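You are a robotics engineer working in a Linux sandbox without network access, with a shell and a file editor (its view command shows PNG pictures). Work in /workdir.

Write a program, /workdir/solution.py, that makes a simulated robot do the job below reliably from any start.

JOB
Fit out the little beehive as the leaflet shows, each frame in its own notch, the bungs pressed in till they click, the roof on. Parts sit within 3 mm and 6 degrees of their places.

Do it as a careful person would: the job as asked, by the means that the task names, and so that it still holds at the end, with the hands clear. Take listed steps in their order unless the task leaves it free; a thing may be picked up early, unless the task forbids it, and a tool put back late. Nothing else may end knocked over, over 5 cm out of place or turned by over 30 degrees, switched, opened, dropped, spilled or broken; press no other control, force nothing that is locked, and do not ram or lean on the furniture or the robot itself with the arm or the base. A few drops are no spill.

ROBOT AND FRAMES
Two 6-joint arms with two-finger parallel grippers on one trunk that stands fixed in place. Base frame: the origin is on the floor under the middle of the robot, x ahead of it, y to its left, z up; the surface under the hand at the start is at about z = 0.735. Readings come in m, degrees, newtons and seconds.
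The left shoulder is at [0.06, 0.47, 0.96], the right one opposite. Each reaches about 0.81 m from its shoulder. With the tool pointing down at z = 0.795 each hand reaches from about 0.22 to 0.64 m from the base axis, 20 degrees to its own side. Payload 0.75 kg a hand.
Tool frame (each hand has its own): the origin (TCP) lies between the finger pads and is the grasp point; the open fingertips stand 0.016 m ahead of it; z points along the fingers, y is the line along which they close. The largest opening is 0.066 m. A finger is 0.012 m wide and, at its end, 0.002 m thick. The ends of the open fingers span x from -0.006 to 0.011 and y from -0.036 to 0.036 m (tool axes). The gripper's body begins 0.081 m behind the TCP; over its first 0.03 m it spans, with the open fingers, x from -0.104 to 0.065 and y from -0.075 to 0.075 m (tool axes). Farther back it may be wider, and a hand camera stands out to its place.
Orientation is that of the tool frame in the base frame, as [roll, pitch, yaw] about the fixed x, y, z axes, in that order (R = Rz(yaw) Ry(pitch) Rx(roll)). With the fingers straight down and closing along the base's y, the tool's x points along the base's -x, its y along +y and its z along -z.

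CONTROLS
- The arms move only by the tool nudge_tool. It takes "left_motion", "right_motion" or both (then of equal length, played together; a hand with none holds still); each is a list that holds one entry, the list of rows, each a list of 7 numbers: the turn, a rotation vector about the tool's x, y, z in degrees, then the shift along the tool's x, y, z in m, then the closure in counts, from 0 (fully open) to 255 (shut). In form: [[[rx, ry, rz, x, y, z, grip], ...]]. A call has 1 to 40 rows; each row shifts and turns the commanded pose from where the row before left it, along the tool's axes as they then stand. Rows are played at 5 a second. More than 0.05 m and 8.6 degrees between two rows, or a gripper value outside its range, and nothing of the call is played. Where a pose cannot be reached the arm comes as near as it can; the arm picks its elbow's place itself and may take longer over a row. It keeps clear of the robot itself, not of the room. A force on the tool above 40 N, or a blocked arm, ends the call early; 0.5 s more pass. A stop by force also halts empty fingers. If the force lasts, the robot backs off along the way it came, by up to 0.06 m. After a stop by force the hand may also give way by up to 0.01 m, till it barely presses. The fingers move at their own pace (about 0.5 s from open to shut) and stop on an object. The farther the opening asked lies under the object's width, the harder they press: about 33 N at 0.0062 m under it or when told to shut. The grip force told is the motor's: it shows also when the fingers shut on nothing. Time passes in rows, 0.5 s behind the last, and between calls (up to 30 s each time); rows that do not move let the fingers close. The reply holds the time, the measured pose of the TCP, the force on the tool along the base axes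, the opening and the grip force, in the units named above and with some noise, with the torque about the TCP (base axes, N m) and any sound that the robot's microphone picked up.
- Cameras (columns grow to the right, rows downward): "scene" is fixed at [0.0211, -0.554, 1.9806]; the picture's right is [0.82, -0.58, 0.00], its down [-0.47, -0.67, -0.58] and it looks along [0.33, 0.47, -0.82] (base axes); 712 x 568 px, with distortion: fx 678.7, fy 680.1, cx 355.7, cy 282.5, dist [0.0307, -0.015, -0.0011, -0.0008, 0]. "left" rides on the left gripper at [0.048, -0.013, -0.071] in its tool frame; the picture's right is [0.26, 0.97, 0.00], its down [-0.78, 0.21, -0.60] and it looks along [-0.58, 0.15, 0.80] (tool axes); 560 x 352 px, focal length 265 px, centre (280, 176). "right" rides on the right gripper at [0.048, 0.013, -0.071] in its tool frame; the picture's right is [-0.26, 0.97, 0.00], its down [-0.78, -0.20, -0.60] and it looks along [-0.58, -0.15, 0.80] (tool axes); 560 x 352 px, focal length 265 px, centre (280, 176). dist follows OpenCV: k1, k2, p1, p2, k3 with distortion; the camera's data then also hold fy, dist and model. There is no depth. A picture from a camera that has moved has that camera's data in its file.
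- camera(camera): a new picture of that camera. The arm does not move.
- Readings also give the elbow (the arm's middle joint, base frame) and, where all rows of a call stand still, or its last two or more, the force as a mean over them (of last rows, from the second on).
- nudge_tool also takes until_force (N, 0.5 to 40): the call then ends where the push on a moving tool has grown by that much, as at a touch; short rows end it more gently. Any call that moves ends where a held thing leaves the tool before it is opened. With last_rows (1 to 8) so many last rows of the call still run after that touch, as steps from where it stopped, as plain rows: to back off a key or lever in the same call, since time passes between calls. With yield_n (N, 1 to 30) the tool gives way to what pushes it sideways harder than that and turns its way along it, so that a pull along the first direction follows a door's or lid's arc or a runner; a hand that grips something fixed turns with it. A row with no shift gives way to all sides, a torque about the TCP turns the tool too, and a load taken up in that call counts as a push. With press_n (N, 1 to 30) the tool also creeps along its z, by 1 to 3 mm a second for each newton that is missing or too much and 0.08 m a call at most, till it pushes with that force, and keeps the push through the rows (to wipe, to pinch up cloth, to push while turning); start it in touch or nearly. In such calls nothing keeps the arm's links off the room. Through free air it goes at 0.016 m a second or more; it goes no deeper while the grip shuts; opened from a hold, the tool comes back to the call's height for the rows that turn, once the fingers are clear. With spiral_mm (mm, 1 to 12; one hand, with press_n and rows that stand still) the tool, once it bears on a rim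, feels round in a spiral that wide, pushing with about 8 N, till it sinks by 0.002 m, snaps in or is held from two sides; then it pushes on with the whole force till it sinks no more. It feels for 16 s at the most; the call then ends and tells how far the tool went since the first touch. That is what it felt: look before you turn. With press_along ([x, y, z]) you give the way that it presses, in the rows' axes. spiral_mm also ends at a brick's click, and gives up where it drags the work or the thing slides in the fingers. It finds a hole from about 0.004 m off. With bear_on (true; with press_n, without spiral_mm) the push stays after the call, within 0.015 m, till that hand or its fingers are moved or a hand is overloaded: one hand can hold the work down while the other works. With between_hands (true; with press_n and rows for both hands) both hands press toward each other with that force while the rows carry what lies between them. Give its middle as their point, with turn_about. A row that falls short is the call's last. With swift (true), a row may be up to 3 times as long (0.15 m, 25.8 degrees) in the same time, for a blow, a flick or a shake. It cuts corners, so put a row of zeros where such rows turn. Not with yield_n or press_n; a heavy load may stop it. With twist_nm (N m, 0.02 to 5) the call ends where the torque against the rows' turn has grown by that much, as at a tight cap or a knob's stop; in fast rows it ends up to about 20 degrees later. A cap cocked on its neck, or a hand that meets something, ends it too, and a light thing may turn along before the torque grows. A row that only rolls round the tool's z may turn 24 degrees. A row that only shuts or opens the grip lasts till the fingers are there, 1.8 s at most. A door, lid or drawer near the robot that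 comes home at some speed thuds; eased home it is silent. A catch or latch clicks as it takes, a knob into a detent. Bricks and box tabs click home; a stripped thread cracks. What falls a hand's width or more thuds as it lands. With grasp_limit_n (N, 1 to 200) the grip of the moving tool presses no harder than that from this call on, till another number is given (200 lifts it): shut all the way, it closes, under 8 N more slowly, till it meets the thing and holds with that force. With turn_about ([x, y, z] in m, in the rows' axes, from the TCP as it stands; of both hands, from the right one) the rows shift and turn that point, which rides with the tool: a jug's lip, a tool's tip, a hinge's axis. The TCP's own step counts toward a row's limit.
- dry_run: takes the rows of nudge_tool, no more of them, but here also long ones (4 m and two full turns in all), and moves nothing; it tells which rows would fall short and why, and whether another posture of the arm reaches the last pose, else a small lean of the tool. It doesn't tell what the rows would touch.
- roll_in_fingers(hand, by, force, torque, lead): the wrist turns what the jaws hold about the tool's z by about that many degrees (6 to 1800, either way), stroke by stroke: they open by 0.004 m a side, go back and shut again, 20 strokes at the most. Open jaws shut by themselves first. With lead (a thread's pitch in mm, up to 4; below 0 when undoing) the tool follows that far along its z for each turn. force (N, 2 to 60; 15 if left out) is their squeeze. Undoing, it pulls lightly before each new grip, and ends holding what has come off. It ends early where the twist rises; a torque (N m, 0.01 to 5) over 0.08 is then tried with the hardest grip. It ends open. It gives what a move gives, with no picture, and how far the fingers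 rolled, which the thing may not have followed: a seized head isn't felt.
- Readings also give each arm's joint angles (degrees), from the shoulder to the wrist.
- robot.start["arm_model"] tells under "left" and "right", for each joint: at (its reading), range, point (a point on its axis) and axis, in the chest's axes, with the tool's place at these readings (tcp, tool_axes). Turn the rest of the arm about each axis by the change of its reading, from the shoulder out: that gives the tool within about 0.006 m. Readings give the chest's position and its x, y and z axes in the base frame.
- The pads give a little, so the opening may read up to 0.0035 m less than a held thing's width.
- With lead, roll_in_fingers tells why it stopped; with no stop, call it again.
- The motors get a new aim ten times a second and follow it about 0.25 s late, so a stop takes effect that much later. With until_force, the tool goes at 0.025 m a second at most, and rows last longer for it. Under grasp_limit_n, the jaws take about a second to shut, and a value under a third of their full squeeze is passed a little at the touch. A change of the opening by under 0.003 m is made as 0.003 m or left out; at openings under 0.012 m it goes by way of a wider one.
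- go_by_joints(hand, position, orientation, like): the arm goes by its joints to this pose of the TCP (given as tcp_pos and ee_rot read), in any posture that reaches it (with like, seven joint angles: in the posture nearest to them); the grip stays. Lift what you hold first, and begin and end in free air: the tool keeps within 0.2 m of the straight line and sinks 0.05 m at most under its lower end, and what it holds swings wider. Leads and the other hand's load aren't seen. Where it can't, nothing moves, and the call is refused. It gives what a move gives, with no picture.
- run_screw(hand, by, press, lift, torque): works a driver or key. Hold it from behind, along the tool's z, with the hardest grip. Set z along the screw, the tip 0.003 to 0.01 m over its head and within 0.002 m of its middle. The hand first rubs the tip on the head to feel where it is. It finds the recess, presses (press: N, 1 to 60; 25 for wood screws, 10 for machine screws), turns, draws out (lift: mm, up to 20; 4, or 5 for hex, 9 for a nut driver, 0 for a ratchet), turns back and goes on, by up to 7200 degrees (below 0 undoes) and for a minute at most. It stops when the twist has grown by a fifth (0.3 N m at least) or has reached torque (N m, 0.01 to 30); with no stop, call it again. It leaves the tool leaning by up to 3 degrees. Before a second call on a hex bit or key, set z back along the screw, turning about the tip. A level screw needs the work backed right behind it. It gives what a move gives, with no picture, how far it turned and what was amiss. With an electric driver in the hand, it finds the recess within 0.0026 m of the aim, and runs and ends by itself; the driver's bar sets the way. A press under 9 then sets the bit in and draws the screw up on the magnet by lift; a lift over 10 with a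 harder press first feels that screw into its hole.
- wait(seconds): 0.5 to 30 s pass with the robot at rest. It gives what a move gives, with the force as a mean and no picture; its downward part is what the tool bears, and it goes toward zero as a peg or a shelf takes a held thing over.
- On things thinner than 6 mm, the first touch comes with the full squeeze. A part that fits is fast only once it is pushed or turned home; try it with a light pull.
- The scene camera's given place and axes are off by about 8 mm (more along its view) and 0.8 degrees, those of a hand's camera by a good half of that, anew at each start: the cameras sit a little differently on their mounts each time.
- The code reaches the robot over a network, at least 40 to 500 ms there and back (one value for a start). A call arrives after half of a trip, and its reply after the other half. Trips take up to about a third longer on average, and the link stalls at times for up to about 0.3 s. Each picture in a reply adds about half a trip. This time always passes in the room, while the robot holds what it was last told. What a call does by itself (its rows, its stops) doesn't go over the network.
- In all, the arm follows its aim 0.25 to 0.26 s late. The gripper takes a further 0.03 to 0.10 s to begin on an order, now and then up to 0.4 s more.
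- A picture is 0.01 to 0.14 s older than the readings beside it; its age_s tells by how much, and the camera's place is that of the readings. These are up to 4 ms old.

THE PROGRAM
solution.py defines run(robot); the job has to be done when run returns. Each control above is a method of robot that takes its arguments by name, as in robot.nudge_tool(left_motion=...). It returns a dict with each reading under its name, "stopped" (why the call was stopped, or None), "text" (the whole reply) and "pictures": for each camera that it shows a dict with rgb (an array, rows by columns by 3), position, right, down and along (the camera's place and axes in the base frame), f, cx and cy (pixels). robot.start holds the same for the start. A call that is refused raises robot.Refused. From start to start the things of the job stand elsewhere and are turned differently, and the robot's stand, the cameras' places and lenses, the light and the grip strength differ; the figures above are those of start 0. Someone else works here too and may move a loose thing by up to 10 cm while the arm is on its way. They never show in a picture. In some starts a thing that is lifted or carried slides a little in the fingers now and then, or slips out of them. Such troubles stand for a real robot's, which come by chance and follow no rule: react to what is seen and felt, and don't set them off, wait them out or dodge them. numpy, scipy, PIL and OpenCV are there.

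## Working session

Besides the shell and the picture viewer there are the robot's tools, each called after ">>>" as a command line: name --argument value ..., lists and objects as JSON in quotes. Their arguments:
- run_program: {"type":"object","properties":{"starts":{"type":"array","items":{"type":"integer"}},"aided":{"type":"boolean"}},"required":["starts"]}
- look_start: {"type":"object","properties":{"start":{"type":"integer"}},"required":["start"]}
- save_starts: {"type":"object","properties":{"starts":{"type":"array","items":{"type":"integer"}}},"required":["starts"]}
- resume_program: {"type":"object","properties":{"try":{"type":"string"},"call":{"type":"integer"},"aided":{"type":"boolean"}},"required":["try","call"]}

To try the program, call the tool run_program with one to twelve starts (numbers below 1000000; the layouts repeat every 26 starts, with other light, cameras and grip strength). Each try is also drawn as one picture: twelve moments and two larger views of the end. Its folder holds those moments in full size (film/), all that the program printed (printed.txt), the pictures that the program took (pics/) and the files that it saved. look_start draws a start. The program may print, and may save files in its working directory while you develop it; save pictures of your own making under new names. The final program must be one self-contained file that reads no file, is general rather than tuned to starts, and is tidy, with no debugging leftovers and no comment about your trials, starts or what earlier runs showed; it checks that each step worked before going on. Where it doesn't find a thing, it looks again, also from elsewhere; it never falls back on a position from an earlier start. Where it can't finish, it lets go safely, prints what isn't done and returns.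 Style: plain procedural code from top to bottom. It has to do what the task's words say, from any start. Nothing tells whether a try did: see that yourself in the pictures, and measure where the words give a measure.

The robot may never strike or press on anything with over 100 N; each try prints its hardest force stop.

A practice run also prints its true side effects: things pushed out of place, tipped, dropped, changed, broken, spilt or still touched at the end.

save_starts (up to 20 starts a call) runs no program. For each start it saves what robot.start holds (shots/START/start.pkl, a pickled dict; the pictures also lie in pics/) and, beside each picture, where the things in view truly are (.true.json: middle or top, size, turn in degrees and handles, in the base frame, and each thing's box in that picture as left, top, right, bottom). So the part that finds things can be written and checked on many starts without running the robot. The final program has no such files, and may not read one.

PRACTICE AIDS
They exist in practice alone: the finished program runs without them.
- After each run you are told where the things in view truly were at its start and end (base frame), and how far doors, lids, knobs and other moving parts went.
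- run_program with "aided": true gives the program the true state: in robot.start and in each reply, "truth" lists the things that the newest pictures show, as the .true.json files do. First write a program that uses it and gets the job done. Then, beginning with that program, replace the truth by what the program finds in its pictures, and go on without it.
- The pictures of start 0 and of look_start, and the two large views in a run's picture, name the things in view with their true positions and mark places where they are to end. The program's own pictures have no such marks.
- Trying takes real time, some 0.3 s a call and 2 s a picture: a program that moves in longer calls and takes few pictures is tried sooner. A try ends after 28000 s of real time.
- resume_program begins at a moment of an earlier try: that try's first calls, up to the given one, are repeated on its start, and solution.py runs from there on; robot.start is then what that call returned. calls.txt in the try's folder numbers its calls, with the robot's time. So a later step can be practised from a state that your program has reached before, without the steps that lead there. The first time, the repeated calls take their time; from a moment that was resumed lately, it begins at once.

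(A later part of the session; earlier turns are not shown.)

```bash
cd /workdir; sed -n 1520,1899p solution.py
```

```text
    flat = shift(PAD) @ as_pose(slide) @ inverse(thing['grasp'] @ shift(PAD))
    fit, slid = (search(views, tool @ T, covariance(mm, degrees, inverse(T) @ shift(PAD)))
                 for T, mm, degrees in ((thing['in tool'], 1.5, [1.5, 3, 1.5]), (flat, [6, 1.5, 6], [2.5, 15, 2])))
    if 0.8 * merit(slid) > merit(fit):
        fit = slid
    if fit['score'] < 0.4 or arms[hand]['width'] < 0.003:
        raise Trouble('the %s is not seen in the fingers' % name)
    poses = fit['pose'] @ likenesses(thing['kind'], 1)
    thing['in tool'] = inverse(tool) @ poses[apart(tool @ thing['in tool'], poses)[1].argmin()]


def take(robot, name, hand, grasp, width, lean=np.eye(4), **_):
    """Grips a part where it stands, or where the other hand holds it, and lifts it clear."""
    arm, other, thing = arms[hand], OTHER[hand], things[name]
    P = thing['pose'] @ grasp @ lean
    free_hand(robot, hand)
    arm['grip'] = opening_for(name, P, width, (0.022, 0.016, 0.012, 0.009, 0.007))
    travel(robot, hand, joints_for(hand, backed(P)))
    picture = photograph(robot, hand)
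    fit = sight(picture, name)
    if fit['score'] < 0.45 or fit['strain'] > 30:
        thing['pose'] = None
        raise Trouble('the %s is no longer there' % name)
    note_fit(name, fit)
    if notice_changes(picture):
        raise Trouble('something near the %s has moved' % name)
    P, height = thing['pose'] @ grasp @ lean, way_out(name)
    for _ in range(3):
        hover(robot, hand, shift(ABOVE * Z) @ P)
        if lower(robot, hand, shift(0.0005 * Z) @ P) < 0.003:
            break
        lift(robot, hand, ABOVE)
    else:
        raise Trouble('the fingers did not get down to the %s' % name)
    set_grip(robot, hand, 0)
    if not -0.0045 < arm['width'] - width < 0.003:
        set_grip(robot, hand, opening_for(name, P, width, (0.016, 0.012, 0.007)))
        raise Trouble('the fingers did not close on the %s' % name)
    handed = arms[other]['held']
    if handed:
        set_grip(robot, other, 0.04)
        follow(robot, other, straight(other, tool_pose(other), tool_pose(other) @ shift(-0.05 * Z), 0.008))
    arm['held'], arms[other]['held'] = name, None
    thing.update({'in tool': inverse(grasp), 'grasp': grasp, 'width': width, 'on hive': False})
    lift(robot, hand, height)
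    measure_held([photograph(robot, hand)], hand)
    sunk = pad_of(tool_pose(hand))[2] - pad_of(tool_pose(hand) @ thing['in tool'] @ grasp)[2]
    if sunk > 0.01 and height < 0.04 and not handed:
        lift(robot, hand, sunk - height)
        let_go(robot, hand)
        raise Trouble('the %s hung by the fingertips only' % name)


def watch(robot, hand, goal, base):
    """Brings the other hand's camera to where it sees from the side how the held part goes onto base, if it can."""
    other, name = OTHER[hand], arms[hand]['held']
    stages = [(model_of(name), tool @ things[name]['in tool'], tool) for tool in (tool_pose(hand), goal)]
    stages.append((model_of(base), things[base]['pose'], goal))
    coming = joints_for(hand, np.array([goal, backed(goal)]))
    q = viewpoints(other, pad_of(tool_pose(hand) + goal) / 2 - 0.02 * Z, (0.19, 0.34), (20, 55), 12000)[:600]
    q = q[clearance(other, q, OPEN, coming) > 0.02][:120]
    scores = np.ones(len(q))
    for number, camera in enumerate(tool_pose(other, q) @ arms[other]['camera']):
        for model, T, tool in stages:
            picture = dict(arms[other]['open view'], view=inverse(camera))
            picture['hidden'] = picture['hidden'] | mask_of(picture, finger_solids(arms[hand]['width']) + HAND_BODY, tool)
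            blinds = screens(name, base) + [(model_of(name), tool @ things[name]['in tool']), stages[2][:2]]
            scores[number] *= len(shown(picture, model, T, blinds))
        scores[number] *= 0.1 + (camera[:3, 2] @ goal[:3, 1]) ** 2
    if scores.any():
        arms[other]['grip'] = OPEN
        travel(robot, other, q[scores.argmax()])
    return scores.any()


def base_in(picture, base):
    """The pose in which the picture shows the thing that a part is to go on, or None if it does not show well enough."""
    for _ in range(2):
        T = things[base]['pose']
        doubt = covariance(0.8, 0.25, inverse(picture['view'] @ T)) + covariance([0.7, 0.7, 0], [0, 0, 0.3])
        fit = refine([(picture, model_of(base), screens(base))], T, T, doubt, (6, 4, 3, 2, 2))
        if fit['count'] < 100:
            break
        if fit['score'] > 0.45:
            return fit['pose']
        follow_hive(dict(picture))
    return None


def aim(robot, hand, watched, base, seat):
    """Looks at the held part and at the thing base that it is to go on; returns the tool's pose that seats it."""
    own = photograph(robot, hand)
    side = photograph(robot, OTHER[hand]) if watched else None
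    in_side = base_in(side, base) if watched else None
    in_own = base_in(own, base) if base != 'table' else None
    if watched and in_side is None and in_own is None:
        raise Trouble('the %s is not seen where it was' % base)
    T = things[base]['pose'] if in_own is None else in_own
    if in_side is None:
        measure_held([own], hand)
    else:
        side['view'] = side['view'] @ in_side @ inverse(T)
        measure_held([side] if in_own is None else [side, own], hand)
    return T @ seat @ inverse(things[arms[hand]['held']]['in tool'])


def heights_over(hand, goal):
    """How far the held part's corners are above where they are with the tool at goal."""
    thing = things[arms[hand]['held']]
    return apply(tool_pose(hand) - goal, apply(thing['in tool'], corners_of(thing['kind'])))[:, 2]


def back_off(robot, hand):
    P = tool_pose(hand)
    path = np.concatenate([between(P, shift(0.012 * Z) @ P, 3), between(shift(0.012 * Z) @ P, backed(P), 4)])
    follow(robot, hand, np.clip(joints_for(hand, path), LOWEST, HIGHEST), True)


def let_go(robot, hand):
    """Opens the fingers as far as there is room and draws the hand back."""
    arm, P = arms[hand], tool_pose(hand)
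    name = arm['held']
    thing = things[name]
    thing.update(pose=P @ thing['in tool'], last=(P @ thing['in tool'])[:3, 3], doubt=covariance([2, 2, 5], 3))
    set_grip(robot, hand, opening_for(name, shift(-0.002 * Z) @ P, thing['width'], (0.012, 0.009, 0.007, 0.005, 0.004)))
    arm['held'] = None
    back_off(robot, hand)


def way_in(hand, place):
    """With the present grip: the cost of putting the held part in a place, its seat there, and the height to let it go at."""
    name = arms[hand]['held']
    thing = things[name]
    _, q, cost = putting(hand, name, place, inverse(thing['in tool'])[None], np.array([thing['width']]), 0)
    cost += np.abs(q - arms[hand]['q']).sum(-1) / 500
    drop, like, _ = np.unravel_index(cost.argmin(), cost.shape)
    return cost.min(), place['pose'] @ likenesses(thing['kind'])[like], place['drops'][drop]


def put(robot, hand, place):
    """Carries the held part to a place, lowers it through one narrow mouth after the other, and lets it go."""
    name, base, gates = arms[hand]['held'], place['base'], list(place['gates'])
    thing, front = things[name], -place['lead'] * berth_pose(place)[:3, 0]
    _, seat, _ = way_in(hand, place)
    goal = things[base]['pose'] @ seat @ inverse(thing['in tool'])
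    free_hand(robot, hand)
    travel(robot, hand, joints_for(hand, shift((gates[0] + ABOVE) * Z + front) @ goal))
    watched = base != 'table' and watch(robot, hand, goal, base)
    for attempt in range(6):
        goal = aim(robot, hand, watched, base, seat)
        cost, _, drop = way_in(hand, place)
        if not np.isfinite(cost):
            raise Trouble('the %s has slid in the fingers' % name)
        goal = shift(random.normal(size=3) * [1, 1, 0] * 0.0003 * max(attempt - 1, 0)) @ goal
        hover(robot, hand, shift((gates[0] + 0.012) * Z + 0.1 * front) @ goal)
        while gates:
            end = gates[0] - 0.008 if gates[1:] else drop or -0.002
            leading = apply(thing['in tool'], [(place['gates'][0] - gates[0]) * Z])[0]
            lower(robot, hand, shift(end * Z) @ goal, leading, gates[0] - 0.002 - end, not (gates[1:] or place['loose']))
            goal = aim(robot, hand, watched, base, seat)
            heights = heights_over(hand, goal)
            if heights.max() > max(end, 0) + np.clip((gates[0] - end) / 2, 0.003, 0.005):
                break
            if place['loose'] and not gates[1:] and centre(robot, hand, goal) > 0.0014 + 0.0002 * attempt:
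                break
            del gates[0]
        else:
            let_go(robot, hand)
            return thing.update({'pose': things[base]['pose'] @ seat, 'on hive': base != 'table'})
        if place['loose']:
            gates = list(place['gates'])
        lift(robot, hand, max(0.008, gates[0] + 0.008 - heights.min()))
    raise Trouble('the %s does not go into its place' % name)


def hand_over(robot, hand, home):
    """Passes the held part to the other hand for a better grip, and tells whether a way to do so was found."""
    name, plan = arms[hand]['held'], plan_hand_over(hand, home)
    if plan:
        free_hand(robot, hand)
        travel(robot, hand, plan[0])
        measure_held([photograph(robot, hand)], hand)
        things[name].update(pose=tool_pose(hand) @ things[name]['in tool'], doubt=covariance(2, 2))
        take(robot, name, OTHER[hand], *plan[1:])
    return bool(plan)


def clicks():
    return sum('snap' in sound or 'click' in sound for sound in sounds)


def press(robot, hand, spot, force):
    """Comes down on the tool's pose spot and pushes, by steps, till something clicks or this force is reached.
    Returns the height of the first touch."""
    arm, heard = arms[hand], clicks()
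    hover(robot, hand, shift(0.018 * Z) @ spot)
    height, start = lower(robot, hand, spot), tool_pose(hand)
    for _ in range(14):
        now, motions = tool_pose(hand), motions_of(hand, PAD)
        error, twist = pad_of(start) - pad_of(now), as_step(start @ inverse(now))[3:]
        push = -3 * motions[2] * np.degrees(1) ** 2 / STIFFNESS
        free = send(robot, hand, [arm['command'] + push + np.linalg.solve(motions, np.r_[0.3 * error[:2], 0, 0.4 * twist])])
        if not free or clicks() > heard or arm['force'][2] > force or np.linalg.norm(arm['force']) > 33:
            break
    lift(robot, hand, 0.025)
    return height


def press_home(robot, name, home):
    """Presses a bung in with the fingertips, on either side in turn, as it goes in askew. It is home once it has
    clicked, or if it was fully down from the first touch on."""
    G, widths, _ = grasps_of('bung')
    options = [(hand, *putting(hand, name, home, G, widths, 0.6)) for hand in HANDS]
    hand, P, _, cost = min(options, key=lambda option: option[3].min())
    P = P.reshape(-1, 4, 4)[cost.argmin()]
    tip = min(apply(P, FINGER_POINTS * [1, 0, 1]), key=lambda point: point[2])
    top = berth_pose(home)[:3, 3] + corners_of('bung')[:, 2].max() * Z
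    spots = itertools.cycle([shift(top - tip + side * np.cross(Z, P[:3, 1])) @ P for side in (0.006, -0.006)])
    free_hand(robot, hand)
    arms[hand]['grip'] = 0.012
    travel(robot, hand, joints_for(hand, backed(shift(top - tip) @ P)))
    heights = []
    for force in (13, 24, 27, 30, 30, 30, 30, 30):
        if not clicks():
            heights.append(press(robot, hand, next(spots), force))
    if not clicks() and max(heights) > 0.0015:
        things[name]['pose'] = None
        raise Trouble('the %s does not click in' % name)
    for _ in range(2):
        press(robot, hand, next(spots), 21)
    sounds.clear()


# ---------------------------------------------------------------- the job

def is_home(name, home):
    """Whether a part sits in its place; for a bung, whether it stands in its hole. No part can sink below its seat."""
    kind = things[name]['kind']
    offsets = inverse(berth_pose(home)) @ things[name]['pose'] @ likenesses(kind, 1)
    miss = apply(offsets[0], [middle_of(kind)])[0] - middle_of(kind)
    aside, angle = np.hypot(*miss[:2]), apart(np.eye(4), offsets)[1].min()
    if kind == 'bung':
        return aside < 0.004 and abs(miss[2]) < 0.01 and angle < 17
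    allowed = 0.0025 if kind in ('crown', 'roof') else 0.003
    return np.hypot(aside, 0.85 * max(miss[2], 0)) < allowed and miss[2] > -0.007 and angle < 5


def holder():
    return next((hand for hand, arm in arms.items() if arm['held']), None)


def handiest(hand, places):
    """The place that suits the present grip best, or None if it allows none of them."""
    costs = [way_in(hand, place)[0] for place in places]
    return places[np.argmin(costs)] if np.isfinite(costs).any() else None


def set_down(robot, hand, planned, home):
    """Puts the held part in the planned place if its grip allows, or else finds another place or another grip for it."""
    name = arms[hand]['held']
    place = (planned and handiest(hand, [planned])) or handiest(hand, [home]) or handiest(hand, spare_places(name))
    if place:
        put(robot, hand, place)
    elif not hand_over(robot, hand, home):
        lay_aside(robot, hand)


def lay_aside(robot, hand):
    """Lowers the held part by feel onto a free spot of the table, in whatever way the grip allows, and lets it go."""
    name = arms[hand]['held']
    steady, hanging = [R for R, _ in RESTS[things[name]['kind']][:2]], [ON_HEAD @ things[name]['in tool'][:3, :3]]
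    place = handiest(hand, table_places(name, steady)) or handiest(hand, table_places(name, hanging))
    if place is None:
        raise Trouble('the %s cannot be put down with this grip' % name)
    goal = things['table']['pose'] @ way_in(hand, place)[1] @ inverse(things[name]['in tool'])
    free_hand(robot, hand)
    travel(robot, hand, joints_for(hand, shift(0.03 * Z) @ goal))
    hover(robot, hand, shift(0.018 * Z) @ goal)
    lower(robot, hand, shift(-0.002 * Z) @ goal)
    let_go(robot, hand)


def recover(robot):
    """After a step that went wrong: notes a part that has slipped out, and draws the hands back from what they are near."""
    note_readings(robot.wait(seconds=1))
    for hand in sorted(HANDS, key=lambda hand: hand == holder()):
        arm, name = arms[hand], arms[hand]['held']
        if name:
            T = tool_pose(hand) @ things[name]['in tool']
            things[name].update(pose=T, last=T[:3, 3])
            if arm['width'] < 0.003:
                print('The %s slipped out of the fingers.' % name)
                things[name]['pose'] = arm['held'] = None
        for _ in range(7):
            if clearance(hand, arm['q'][None])[0] > 0.012:
                break
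            if joint_room(joints_for(hand, shift(0.02 * Z) @ tool_pose(hand))) > 0:
                lift(robot, hand, 0.02)
            else:
                follow(robot, hand, eased(arm['q'], raised(hand, arm['q'], 0.02), hand), True)


def persist(robot, step, tries):
    """Repeats a step till it tells that its work is done, with a recovery after each trouble."""
    troubled = False
    for _ in range(tries):
        try:
            if troubled:
                recover(robot)
            troubled = False
            if step():
                return True
        except (Trouble, ValueError, robot.Refused) as trouble:
            print('Trying again: %s.' % trouble)
            troubled = True
    return False


def advance(robot, name, home):
    """Makes the next move with a part, and tells whether the part is seen to be in its place."""
    planned = None
    if not holder():
        confirm(robot, name)
        if things[name]['on hive'] and not is_home(name, home):
            confirm(robot, name)
        if is_home(name, home):
            if things[name]['kind'] == 'bung':
                press_home(robot, name, home)
            return True
        move = plan_move(name, home)
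        planned = move['place']
        take(robot, name, **move)
    set_down(robot, holder(), planned, home)
    return False


def get_ready(robot):
    for hand in HANDS:
        park(robot, hand)
    picture = find_hive(robot)
    for hand in HANDS:
        calibrate_arm(robot, hand)
        park(robot, hand)
    for name, kind, _ in sum(leaflet(), []):
        put_thing(name, kind, None)
    survey(robot, picture)
    return True


def withdraw(robot):
    """Lays aside what a hand still holds and takes both hands clear."""
    if holder():
        recover(robot)
    if holder():
        lay_aside(robot, holder())
    for hand in HANDS:
        park(robot, hand)
    return True


def do_step(robot, parts, left):
    """Fits the parts of one step; one that gives too much trouble waits till the others are out of its way."""
    for name, _, home in 3 * parts:
        if name in left and not holder():
            if persist(robot, lambda: advance(robot, name, home), 10):
                left.remove(name)
            else:
                persist(robot, lambda: withdraw(robot), 3)
    return not any(name in left for name, _, _ in parts)


def run(robot):
    start_arms(robot)
    left = [name for name, _, _ in sum(leaflet(), [])]
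    if persist(robot, lambda: get_ready(robot), 3):
        for parts in leaflet():
            if not do_step(robot, parts, left):
                break
    persist(robot, lambda: withdraw(robot), 3)
    print('Not done: %s.' % ', '.join(left) if left else 'The hive is fitted out.')
```

>>> run_program --starts '[142,143,144,145,146,147,148,149,150,151,152,153]' --aided false

```text
start 142: the program ran to its end; ended at 1586 s after 920 calls; force stops 0; side effects: none; picture: runs/049_start142/film.png
truly, at the start (base frame, m): mating hive box middle [0.526, 0.015, 0.802], turned -90.0 degrees; honey frame middle [0.633, 0.358, 0.785], turned -90.0 degrees; foundation frame middle [0.633, 0.202, 0.785], turned -90.0 degrees; brood frame middle [0.633, 0.41, 0.785], turned -90.0 degrees; foundation frame middle [0.633, 0.254, 0.785], turned -90.0 degrees; honey frame middle [0.633, 0.306, 0.785], turned -90.0 degrees; queen excluder middle [0.455, -0.17, 0.787], turned -90.0 degrees; frame feeder middle [0.455, -0.235, 0.786], turned -90.0 degrees; landing board middle [0.32, -0.396, 0.745], turned -36.0 degrees; entrance block middle [0.478, -0.426, 0.763], turned 90.0 degrees; crown board middle [0.399, 0.372, 0.756], turned -38.0 degrees; hive roof middle [0.62, -0.363, 0.773], turned 85.0 degrees; feed hole bung middle [0.485, -0.3, 0.755], turned -90.0 degrees; feed hole bung middle [0.425, -0.3, 0.755], turned -90.0 degrees
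truly, at the end (base frame, m): mating hive box middle [0.524, 0.016, 0.802], turned -90.0 degrees; landing board middle [0.448, 0.016, 0.766], turned -90.0 degrees; entrance block middle [0.481, 0.016, 0.788], turned -90.0 degrees; hive roof middle [0.555, 0.015, 0.884], turned 90.0 degrees
The hive is fitted out.

start 143: the program ran to its end; ended at 1924 s after 973 calls; force stops 0; side effects: none; picture: runs/049_start143/film.png
truly, at the start (base frame, m): mating hive box middle [0.513, -0.062, 0.802], turned -91.0 degrees; honey frame middle [0.625, 0.28, 0.785], turned -91.0 degrees; foundation frame middle [0.623, 0.124, 0.785], turned -91.0 degrees; brood frame middle [0.626, 0.332, 0.785], turned -91.0 degrees; foundation frame middle [0.624, 0.176, 0.785], turned -91.0 degrees; honey frame middle [0.624, 0.228, 0.785], turned -91.0 degrees; queen excluder middle [0.439, -0.246, 0.787], turned -91.0 degrees; frame feeder middle [0.439, -0.311, 0.786], turned -91.0 degrees; landing board middle [0.398, -0.509, 0.753], turned 43.0 degrees; entrance block middle [0.376, -0.204, 0.766], turned 172.0 degrees; crown board middle [0.435, 0.231, 0.759], turned 97.0 degrees; hive roof middle [0.606, -0.36, 0.773], turned -91.0 degrees; feed hole bung middle [0.46, -0.401, 0.755], turned 44.0 degrees; feed hole bung middle [0.408, -0.402, 0.755], turned -66.0 degrees; hive parts board middle [0.532, -0.062, 0.745], turned -91.0 degrees
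truly, at the end (base frame, m): mating hive box middle [0.513, -0.061, 0.802], turned -91.0 degrees; landing board middle [0.437, -0.059, 0.766], turned -91.0 degrees; entrance block middle [0.47, -0.06, 0.788], turned -91.0 degrees; hive roof middle [0.543, -0.061, 0.884], turned -90.0 degrees
Trying again: the roof is no longer there.
The hive is fitted out.

start 144: the program ran to its end; ended at 1685 s after 954 calls; force stops 0; side effects: none; picture: runs/049_start144/film.png
truly, at the start (base frame, m): mating hive box middle [0.526, 0.065, 0.802], turned -90.0 degrees; honey frame middle [0.633, 0.408, 0.785], turned -90.0 degrees; foundation frame middle [0.633, 0.252, 0.785], turned -90.0 degrees; brood frame middle [0.633, 0.46, 0.785], turned -90.0 degrees; foundation frame middle [0.633, 0.304, 0.785], turned -90.0 degrees; honey frame middle [0.633, 0.356, 0.785], turned -90.0 degrees; queen excluder middle [0.455, -0.12, 0.787], turned -90.0 degrees; frame feeder middle [0.455, -0.185, 0.786], turned -90.0 degrees; landing board middle [0.428, -0.247, 0.754], turned -13.0 degrees; entrance block middle [0.299, -0.027, 0.757], turned -168.0 degrees; crown board middle [0.432, 0.402, 0.759], turned 59.0 degrees; hive roof middle [0.623, -0.232, 0.773], turned -90.0 degrees; feed hole bung middle [0.476, -0.385, 0.747], turned 104.0 degrees; feed hole bung middle [0.32, -0.347, 0.746], turned 45.0 degrees
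truly, at the end (base frame, m): mating hive box middle [0.526, 0.065, 0.802], turned -89.0 degrees; landing board middle [0.45, 0.063, 0.766], turned -88.0 degrees; entrance block middle [0.483, 0.064, 0.788], turned -89.0 degrees; hive roof middle [0.555, 0.065, 0.884], turned -89.0 degrees
Trying again: the fingers did not close on the first bung.
The hive is fitted out.

start 145: the program ran to its end; ended at 1619 s after 905 calls; force stops 0; side effects: none; picture: runs/049_start145/film.png
truly, at the start (base frame, m): mating hive box middle [0.518, 0.027, 0.802], turned -91.0 degrees; honey frame middle [0.629, 0.368, 0.785], turned -91.0 degrees; foundation frame middle [0.627, 0.212, 0.785], turned -91.0 degrees; brood frame middle [0.63, 0.42, 0.785], turned -91.0 degrees; foundation frame middle [0.628, 0.264, 0.785], turned -91.0 degrees; honey frame middle [0.628, 0.316, 0.785], turned -91.0 degrees; queen excluder middle [0.445, -0.158, 0.787], turned -91.0 degrees; frame feeder middle [0.444, -0.223, 0.786], turned -91.0 degrees; landing board middle [0.392, -0.42, 0.753], turned -66.0 degrees; entrance block middle [0.478, -0.358, 0.766], turned -91.0 degrees; crown board middle [0.474, 0.316, 0.759], turned 89.0 degrees; hive roof middle [0.6, -0.389, 0.773], turned -92.0 degrees; feed hole bung middle [0.474, -0.288, 0.755], turned -91.0 degrees; feed hole bung middle [0.407, -0.329, 0.755], turned 62.0 degrees; hive parts board middle [0.537, 0.026, 0.745], turned -91.0 degrees
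truly, at the end (base frame, m): mating hive box middle [0.519, 0.029, 0.802], turned -91.0 degrees; landing board middle [0.443, 0.03, 0.766], turned -90.0 degrees; entrance block middle [0.476, 0.029, 0.788], turned 89.0 degrees; hive roof middle [0.549, 0.029, 0.884], turned -91.0 degrees
The hive is fitted out.

start 146: the program ran to its end; ended at 1698 s after 918 calls; force stops 0; side effects: none; picture: runs/049_start146/film.png
truly, at the start (base frame, m): mating hive box middle [0.526, 0.015, 0.802], turned -90.0 degrees; honey frame middle [0.633, 0.358, 0.785], turned -90.0 degrees; foundation frame middle [0.633, 0.202, 0.785], turned -90.0 degrees; brood frame middle [0.633, 0.41, 0.785], turned -90.0 degrees; foundation frame middle [0.633, 0.254, 0.785], turned -90.0 degrees; honey frame middle [0.633, 0.306, 0.785], turned -90.0 degrees; queen excluder middle [0.455, -0.17, 0.787], turned -90.0 degrees; frame feeder middle [0.455, -0.235, 0.786], turned -90.0 degrees; landing board middle [0.42, -0.36, 0.754], turned -90.0 degrees; entrance block middle [0.49, -0.37, 0.766], turned -90.0 degrees; crown board middle [0.419, 0.294, 0.757], turned -38.0 degrees; hive roof middle [0.623, -0.282, 0.773], turned -90.0 degrees; feed hole bung middle [0.485, -0.3, 0.755], turned -90.0 degrees; feed hole bung middle [0.36, -0.407, 0.746], turned 166.0 degrees; hive parts board middle [0.545, 0.015, 0.745], turned -90.0 degrees
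truly, at the end (base frame, m): mating hive box middle [0.525, 0.015, 0.802], turned -90.0 degrees; landing board middle [0.449, 0.015, 0.766], turned -89.0 degrees; entrance block middle [0.482, 0.016, 0.788], turned 90.0 degrees; hive roof middle [0.553, 0.015, 0.884], turned -91.0 degrees
The hive is fitted out.

start 147: the program ran to its end; ended at 1703 s after 989 calls; force stops 0; side effects: none; picture: runs/049_start147/film.png
truly, at the start (base frame, m): mating hive box middle [0.526, 0.015, 0.802], turned -90.0 degrees; honey frame middle [0.633, 0.358, 0.785], turned -90.0 degrees; foundation frame middle [0.633, 0.202, 0.785], turned -90.0 degrees; brood frame middle [0.633, 0.41, 0.785], turned -90.0 degrees; foundation frame middle [0.633, 0.254, 0.785], turned -90.0 degrees; honey frame middle [0.633, 0.306, 0.785], turned -90.0 degrees; queen excluder middle [0.455, -0.17, 0.787], turned -90.0 degrees; frame feeder middle [0.455, -0.235, 0.786], turned -90.0 degrees; landing board middle [0.42, -0.36, 0.754], turned -90.0 degrees; entrance block middle [0.483, -0.395, 0.766], turned 171.0 degrees; crown board middle [0.416, 0.31, 0.756], turned -1.0 degrees; hive roof middle [0.623, -0.282, 0.773], turned -90.0 degrees; feed hole bung middle [0.36, -0.103, 0.749], turned -105.0 degrees; feed hole bung middle [0.3, -0.394, 0.746], turned 129.0 degrees
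truly, at the end (base frame, m): mating hive box middle [0.526, 0.015, 0.802], turned -90.0 degrees; landing board middle [0.45, 0.016, 0.766], turned -89.0 degrees; entrance block middle [0.483, 0.016, 0.788], turned 90.0 degrees; hive roof middle [0.556, 0.016, 0.884], turned -90.0 degrees
The hive is fitted out.

start 148: the program ran to its end; ended at 1840 s after 931 calls; force stops 0; side effects: none; picture: runs/049_start148/film.png
truly, at the start (base frame, m): mating hive box middle [0.526, 0.015, 0.802], turned -90.0 degrees; honey frame middle [0.633, 0.358, 0.785], turned -90.0 degrees; foundation frame middle [0.633, 0.202, 0.785], turned -90.0 degrees; brood frame middle [0.633, 0.41, 0.785], turned -90.0 degrees; foundation frame middle [0.633, 0.254, 0.785], turned -90.0 degrees; honey frame middle [0.633, 0.306, 0.785], turned -90.0 degrees; queen excluder middle [0.455, -0.17, 0.787], turned -90.0 degrees; frame feeder middle [0.407, -0.236, 0.786], turned -73.0 degrees; landing board middle [0.391, -0.389, 0.754], turned 137.0 degrees; entrance block middle [0.485, -0.354, 0.766], turned -168.0 degrees; crown board middle [0.425, 0.34, 0.759], turned -60.0 degrees; hive roof middle [0.675, -0.358, 0.773], turned 178.0 degrees; feed hole bung middle [0.485, -0.3, 0.755], turned -90.0 degrees; feed hole bung middle [0.425, -0.3, 0.755], turned -90.0 degrees; hive parts board middle [0.545, 0.015, 0.745], turned -90.0 degrees
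truly, at the end (base frame, m): mating hive box middle [0.526, 0.017, 0.802], turned -90.0 degrees; landing board middle [0.45, 0.016, 0.766], turned -89.0 degrees; entrance block middle [0.482, 0.017, 0.788], turned 90.0 degrees; hive roof middle [0.556, 0.017, 0.884], turned -90.0 degrees
The hive is fitted out.

start 149: the program ran to its end; ended at 2768 s after 1264 calls; force stops 0; side effects: none; picture: runs/049_start149/film.png
truly, at the start (base frame, m): mating hive box middle [0.526, 0.015, 0.802], turned -90.0 degrees; honey frame middle [0.633, 0.358, 0.785], turned -90.0 degrees; foundation frame middle [0.633, 0.202, 0.785], turned -90.0 degrees; brood frame middle [0.633, 0.41, 0.785], turned -90.0 degrees; foundation frame middle [0.633, 0.254, 0.785], turned -90.0 degrees; honey frame middle [0.633, 0.306, 0.785], turned -90.0 degrees; queen excluder middle [0.455, -0.17, 0.787], turned -90.0 degrees; frame feeder middle [0.455, -0.235, 0.786], turned -90.0 degrees; landing board middle [0.421, -0.33, 0.754], turned 165.0 degrees; entrance block middle [0.292, -0.131, 0.757], turned -61.0 degrees; crown board middle [0.418, 0.289, 0.759], turned 43.0 degrees; hive roof middle [0.646, -0.366, 0.773], turned -77.0 degrees; feed hole bung middle [0.496, -0.315, 0.755], turned -179.0 degrees; feed hole bung middle [0.333, -0.376, 0.746], turned 136.0 degrees
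truly, at the end (base frame, m): mating hive box middle [0.526, 0.016, 0.802], turned -90.0 degrees; honey frame middle [0.555, 0.112, 0.814], turned -90.0 degrees; foundation frame middle [0.555, 0.078, 0.814], turned -90.0 degrees; landing board middle [0.45, 0.016, 0.766], turned -90.0 degrees; entrance block middle [0.482, 0.016, 0.788], turned 90.0 degrees; crown board middle [0.555, 0.026, 0.876], turned 93.0 degrees; hive roof middle [0.646, -0.366, 0.773], turned -77.0 degrees; feed hole bung middle [0.435, 0.203, 0.755], turned -162.0 degrees; feed hole bung middle [0.558, -0.044, 0.874], turned -132.0 degrees
Trying again: the crown board is not seen where it was.
Trying again: the crown board is not seen where it was.
Trying again: the crown board is not seen where it was.
Trying again: the second bung does not go into its place.
Trying again: the crown board is not seen where it was.
Trying again: the crown board is not seen where it was.
Trying again: the crown board is not seen where it was.
Trying again: the crown board is not seen where it was.
Trying again: the crown board is not seen where it was.
Trying again: the crown board is not seen where it was.
Trying again: the crown board is not seen where it was.
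Trying again: the crown board is not seen where it was.
Trying again: the crown board is not seen where it was.
Trying again: the crown board is not seen where it was.
Trying again: the crown board is not seen where it was.
Trying again: the crown board is not seen where it was.
Trying again: the crown board is not seen where it was.
Trying again: the crown board is not seen where it was.
Trying again: the crown board is not seen where it was.
Trying again: the crown board is not seen where it was.
Trying again: the crown board is not seen where it was.
Trying again: the crown board is not seen where it was.
Trying again: the crown board is not seen where it was.
Trying again: the crown board is not seen where it was.
Trying again: the crown board is not seen where it was.
Trying again: the crown board is not seen where it was.
Not done: second bung, roof.

start 150: the program ran to its end; ended at 1862 s after 950 calls; force stops 0; side effects: none; picture: runs/049_start150/film.png
truly, at the start (base frame, m): mating hive box middle [0.526, -0.035, 0.802], turned -90.0 degrees; honey frame middle [0.633, 0.308, 0.785], turned -90.0 degrees; foundation frame middle [0.633, 0.152, 0.785], turned -90.0 degrees; brood frame middle [0.633, 0.36, 0.785], turned -90.0 degrees; foundation frame middle [0.633, 0.204, 0.785], turned -90.0 degrees; honey frame middle [0.633, 0.256, 0.785], turned -90.0 degrees; queen excluder middle [0.455, -0.22, 0.787], turned -90.0 degrees; frame feeder middle [0.455, -0.285, 0.786], turned -90.0 degrees; landing board middle [0.407, -0.362, 0.754], turned -12.0 degrees; entrance block middle [0.478, -0.482, 0.763], turned 76.0 degrees; crown board middle [0.463, 0.346, 0.757], turned 95.0 degrees; hive roof middle [0.623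, -0.332, 0.773], turned -90.0 degrees; feed hole bung middle [0.297, -0.147, 0.746], turned -99.0 degrees; feed hole bung middle [0.321, -0.434, 0.746], turned 21.0 degrees; hive parts board middle [0.545, -0.035, 0.745], turned -90.0 degrees
truly, at the end (base frame, m): mating hive box middle [0.526, -0.035, 0.802], turned -90.0 degrees; landing board middle [0.45, -0.036, 0.766], turned -89.0 degrees; entrance block middle [0.483, -0.035, 0.788], turned -90.0 degrees; hive roof middle [0.555, -0.035, 0.884], turned -89.0 degrees
The hive is fitted out.

start 151: the program ran to its end; ended at 2150 s after 960 calls; force stops 0; side effects: none; picture: runs/049_start151/film.png
truly, at the start (base frame, m): mating hive box middle [0.526, 0.065, 0.802], turned -90.0 degrees; honey frame middle [0.633, 0.408, 0.785], turned -90.0 degrees; foundation frame middle [0.633, 0.252, 0.785], turned -90.0 degrees; foundation frame middle [0.633, 0.304, 0.785], turned -90.0 degrees; honey frame middle [0.633, 0.356, 0.785], turned -90.0 degrees; queen excluder middle [0.455, -0.12, 0.787], turned -90.0 degrees; frame feeder middle [0.455, -0.185, 0.786], turned -90.0 degrees; landing board middle [0.376, -0.382, 0.752], turned -1.0 degrees; entrance block middle [0.461, -0.369, 0.766], turned -28.0 degrees; crown board middle [0.402, 0.386, 0.756], turned 145.0 degrees; hive roof middle [0.623, -0.232, 0.773], turned -90.0 degrees; feed hole bung middle [0.485, -0.25, 0.755], turned -90.0 degrees; feed hole bung middle [0.413, -0.294, 0.755], turned 58.0 degrees
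truly, at the end (base frame, m): mating hive box middle [0.527, 0.067, 0.802], turned -90.0 degrees; landing board middle [0.451, 0.066, 0.766], turned -90.0 degrees; entrance block middle [0.484, 0.067, 0.788], turned -91.0 degrees; hive roof middle [0.556, 0.067, 0.884], turned -90.0 degrees
Trying again: the left arm was stopped on its way.
The entrance block slipped out of the fingers.
The hive is fitted out.

start 152: the program ran to its end; ended at 1939 s after 1136 calls; force stops 0; side effects: none; picture: runs/049_start152/film.png
truly, at the start (base frame, m): mating hive box middle [0.526, 0.015, 0.802], turned -90.0 degrees; honey frame middle [0.633, 0.358, 0.785], turned -90.0 degrees; foundation frame middle [0.633, 0.202, 0.785], turned -90.0 degrees; brood frame middle [0.633, 0.41, 0.785], turned -90.0 degrees; foundation frame middle [0.633, 0.254, 0.785], turned -90.0 degrees; honey frame middle [0.633, 0.306, 0.785], turned -90.0 degrees; queen excluder middle [0.455, -0.17, 0.787], turned -90.0 degrees; frame feeder middle [0.455, -0.235, 0.786], turned -90.0 degrees; landing board middle [0.346, -0.408, 0.745], turned -89.0 degrees; entrance block middle [0.483, -0.439, 0.763], turned 82.0 degrees; crown board middle [0.416, 0.314, 0.759], turned 97.0 degrees; hive roof middle [0.623, -0.282, 0.773], turned -90.0 degrees; feed hole bung middle [0.357, -0.134, 0.746], turned -177.0 degrees; feed hole bung middle [0.425, -0.3, 0.755], turned -90.0 degrees
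truly, at the end (base frame, m): mating hive box middle [0.528, 0.016, 0.802], turned -90.0 degrees; landing board middle [0.452, 0.015, 0.766], turned -90.0 degrees; entrance block middle [0.484, 0.015, 0.788], turned -90.0 degrees; hive roof middle [0.556, 0.016, 0.884], turned -90.0 degrees
Trying again: the landing board has slid in the fingers.
The hive is fitted out.

start 153: the program ran to its end; ended at 1894 s after 995 calls; force stops 0; side effects: none; picture: runs/049_start153/film.png
truly, at the start (base frame, m): mating hive box middle [0.526, -0.085, 0.802], turned -90.0 degrees; honey frame middle [0.633, 0.258, 0.785], turned -90.0 degrees; foundation frame middle [0.633, 0.102, 0.785], turned -90.0 degrees; brood frame middle [0.633, 0.31, 0.785], turned -90.0 degrees; foundation frame middle [0.633, 0.154, 0.785], turned -90.0 degrees; honey frame middle [0.633, 0.206, 0.785], turned -90.0 degrees; queen excluder middle [0.455, -0.27, 0.787], turned -90.0 degrees; frame feeder middle [0.455, -0.335, 0.786], turned -90.0 degrees; landing board middle [0.34, -0.528, 0.745], turned -80.0 degrees; entrance block middle [0.478, -0.401, 0.766], turned 143.0 degrees; crown board middle [0.413, 0.288, 0.756], turned 35.0 degrees; hive roof middle [0.623, -0.382, 0.773], turned -90.0 degrees; feed hole bung middle [0.4, -0.211, 0.755], turned -81.0 degrees; feed hole bung middle [0.425, -0.4, 0.755], turned -90.0 degrees
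truly, at the end (base frame, m): mating hive box middle [0.526, -0.085, 0.802], turned -90.0 degrees; landing board middle [0.45, -0.084, 0.766], turned -90.0 degrees; entrance block middle [0.482, -0.085, 0.788], turned 91.0 degrees; hive roof middle [0.554, -0.084, 0.884], turned -89.0 degrees
Trying again: the crown board is no longer there.
The hive is fitted out.
```

View /workdir/runs/049_start149/film.png

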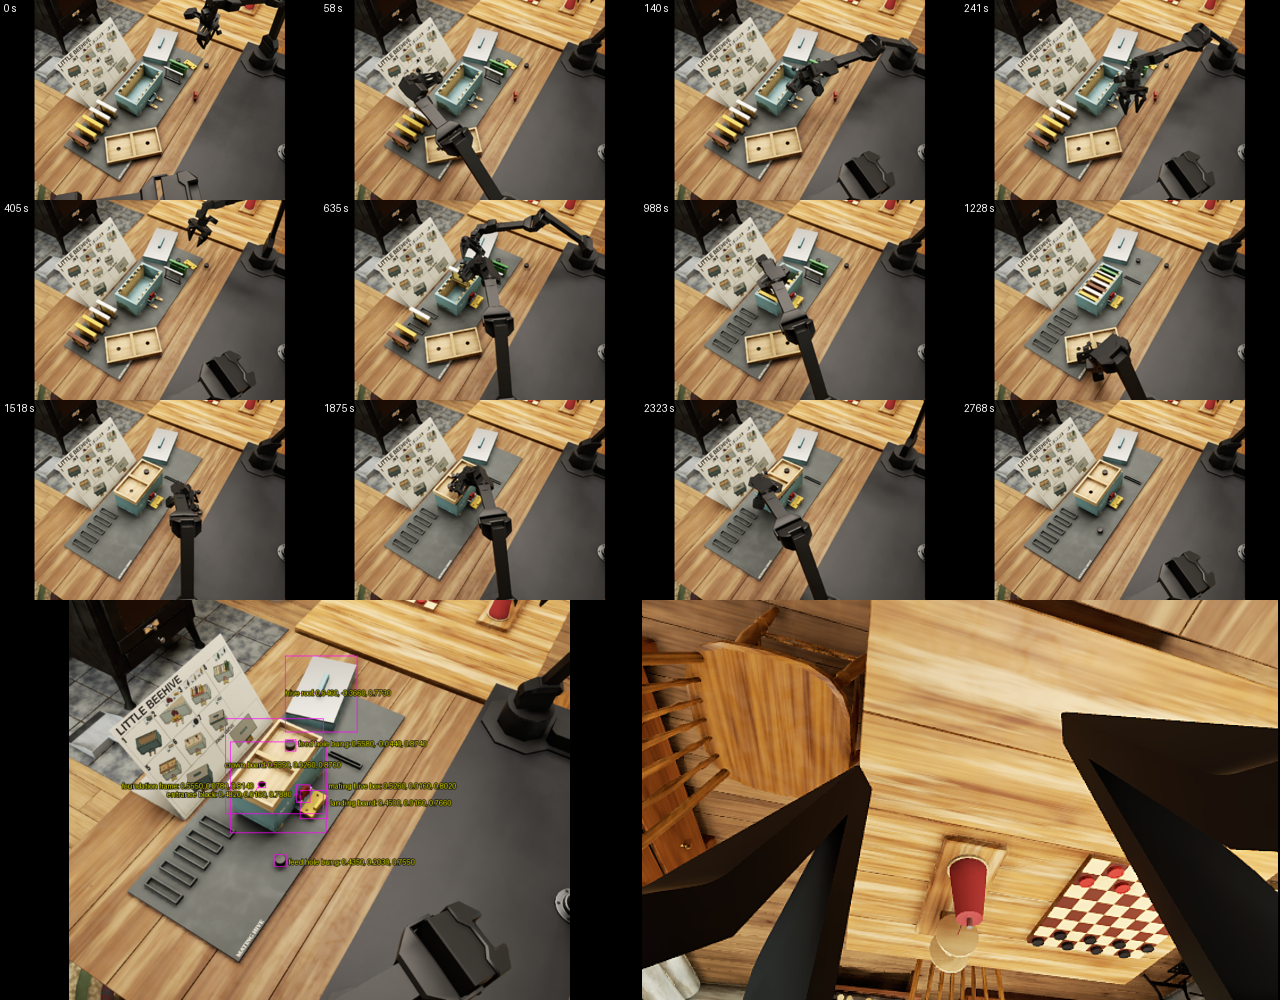

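```bash
cd /workdir; wc -l runs/049_start149/calls.txt; head -5 runs/049_start149/calls.txt | cut -c1-400; ls runs/049_start149/pics | wc -l; ls runs/049_start149/pics | tail -5; grep -n -i -E "click|snap|thud" runs/049_start149/calls.txt | cut -c1-300 | head -20
```

```text
1264 runs/049_start149/calls.txt
1 3.6 s nudge_tool
2 10.1 s nudge_tool
3 10.3 s camera
4 20.0 s nudge_tool
5 25.0 s nudge_tool
548
989_right.png
998_left.json
998_left.png
999_right.json
999_right.png
```

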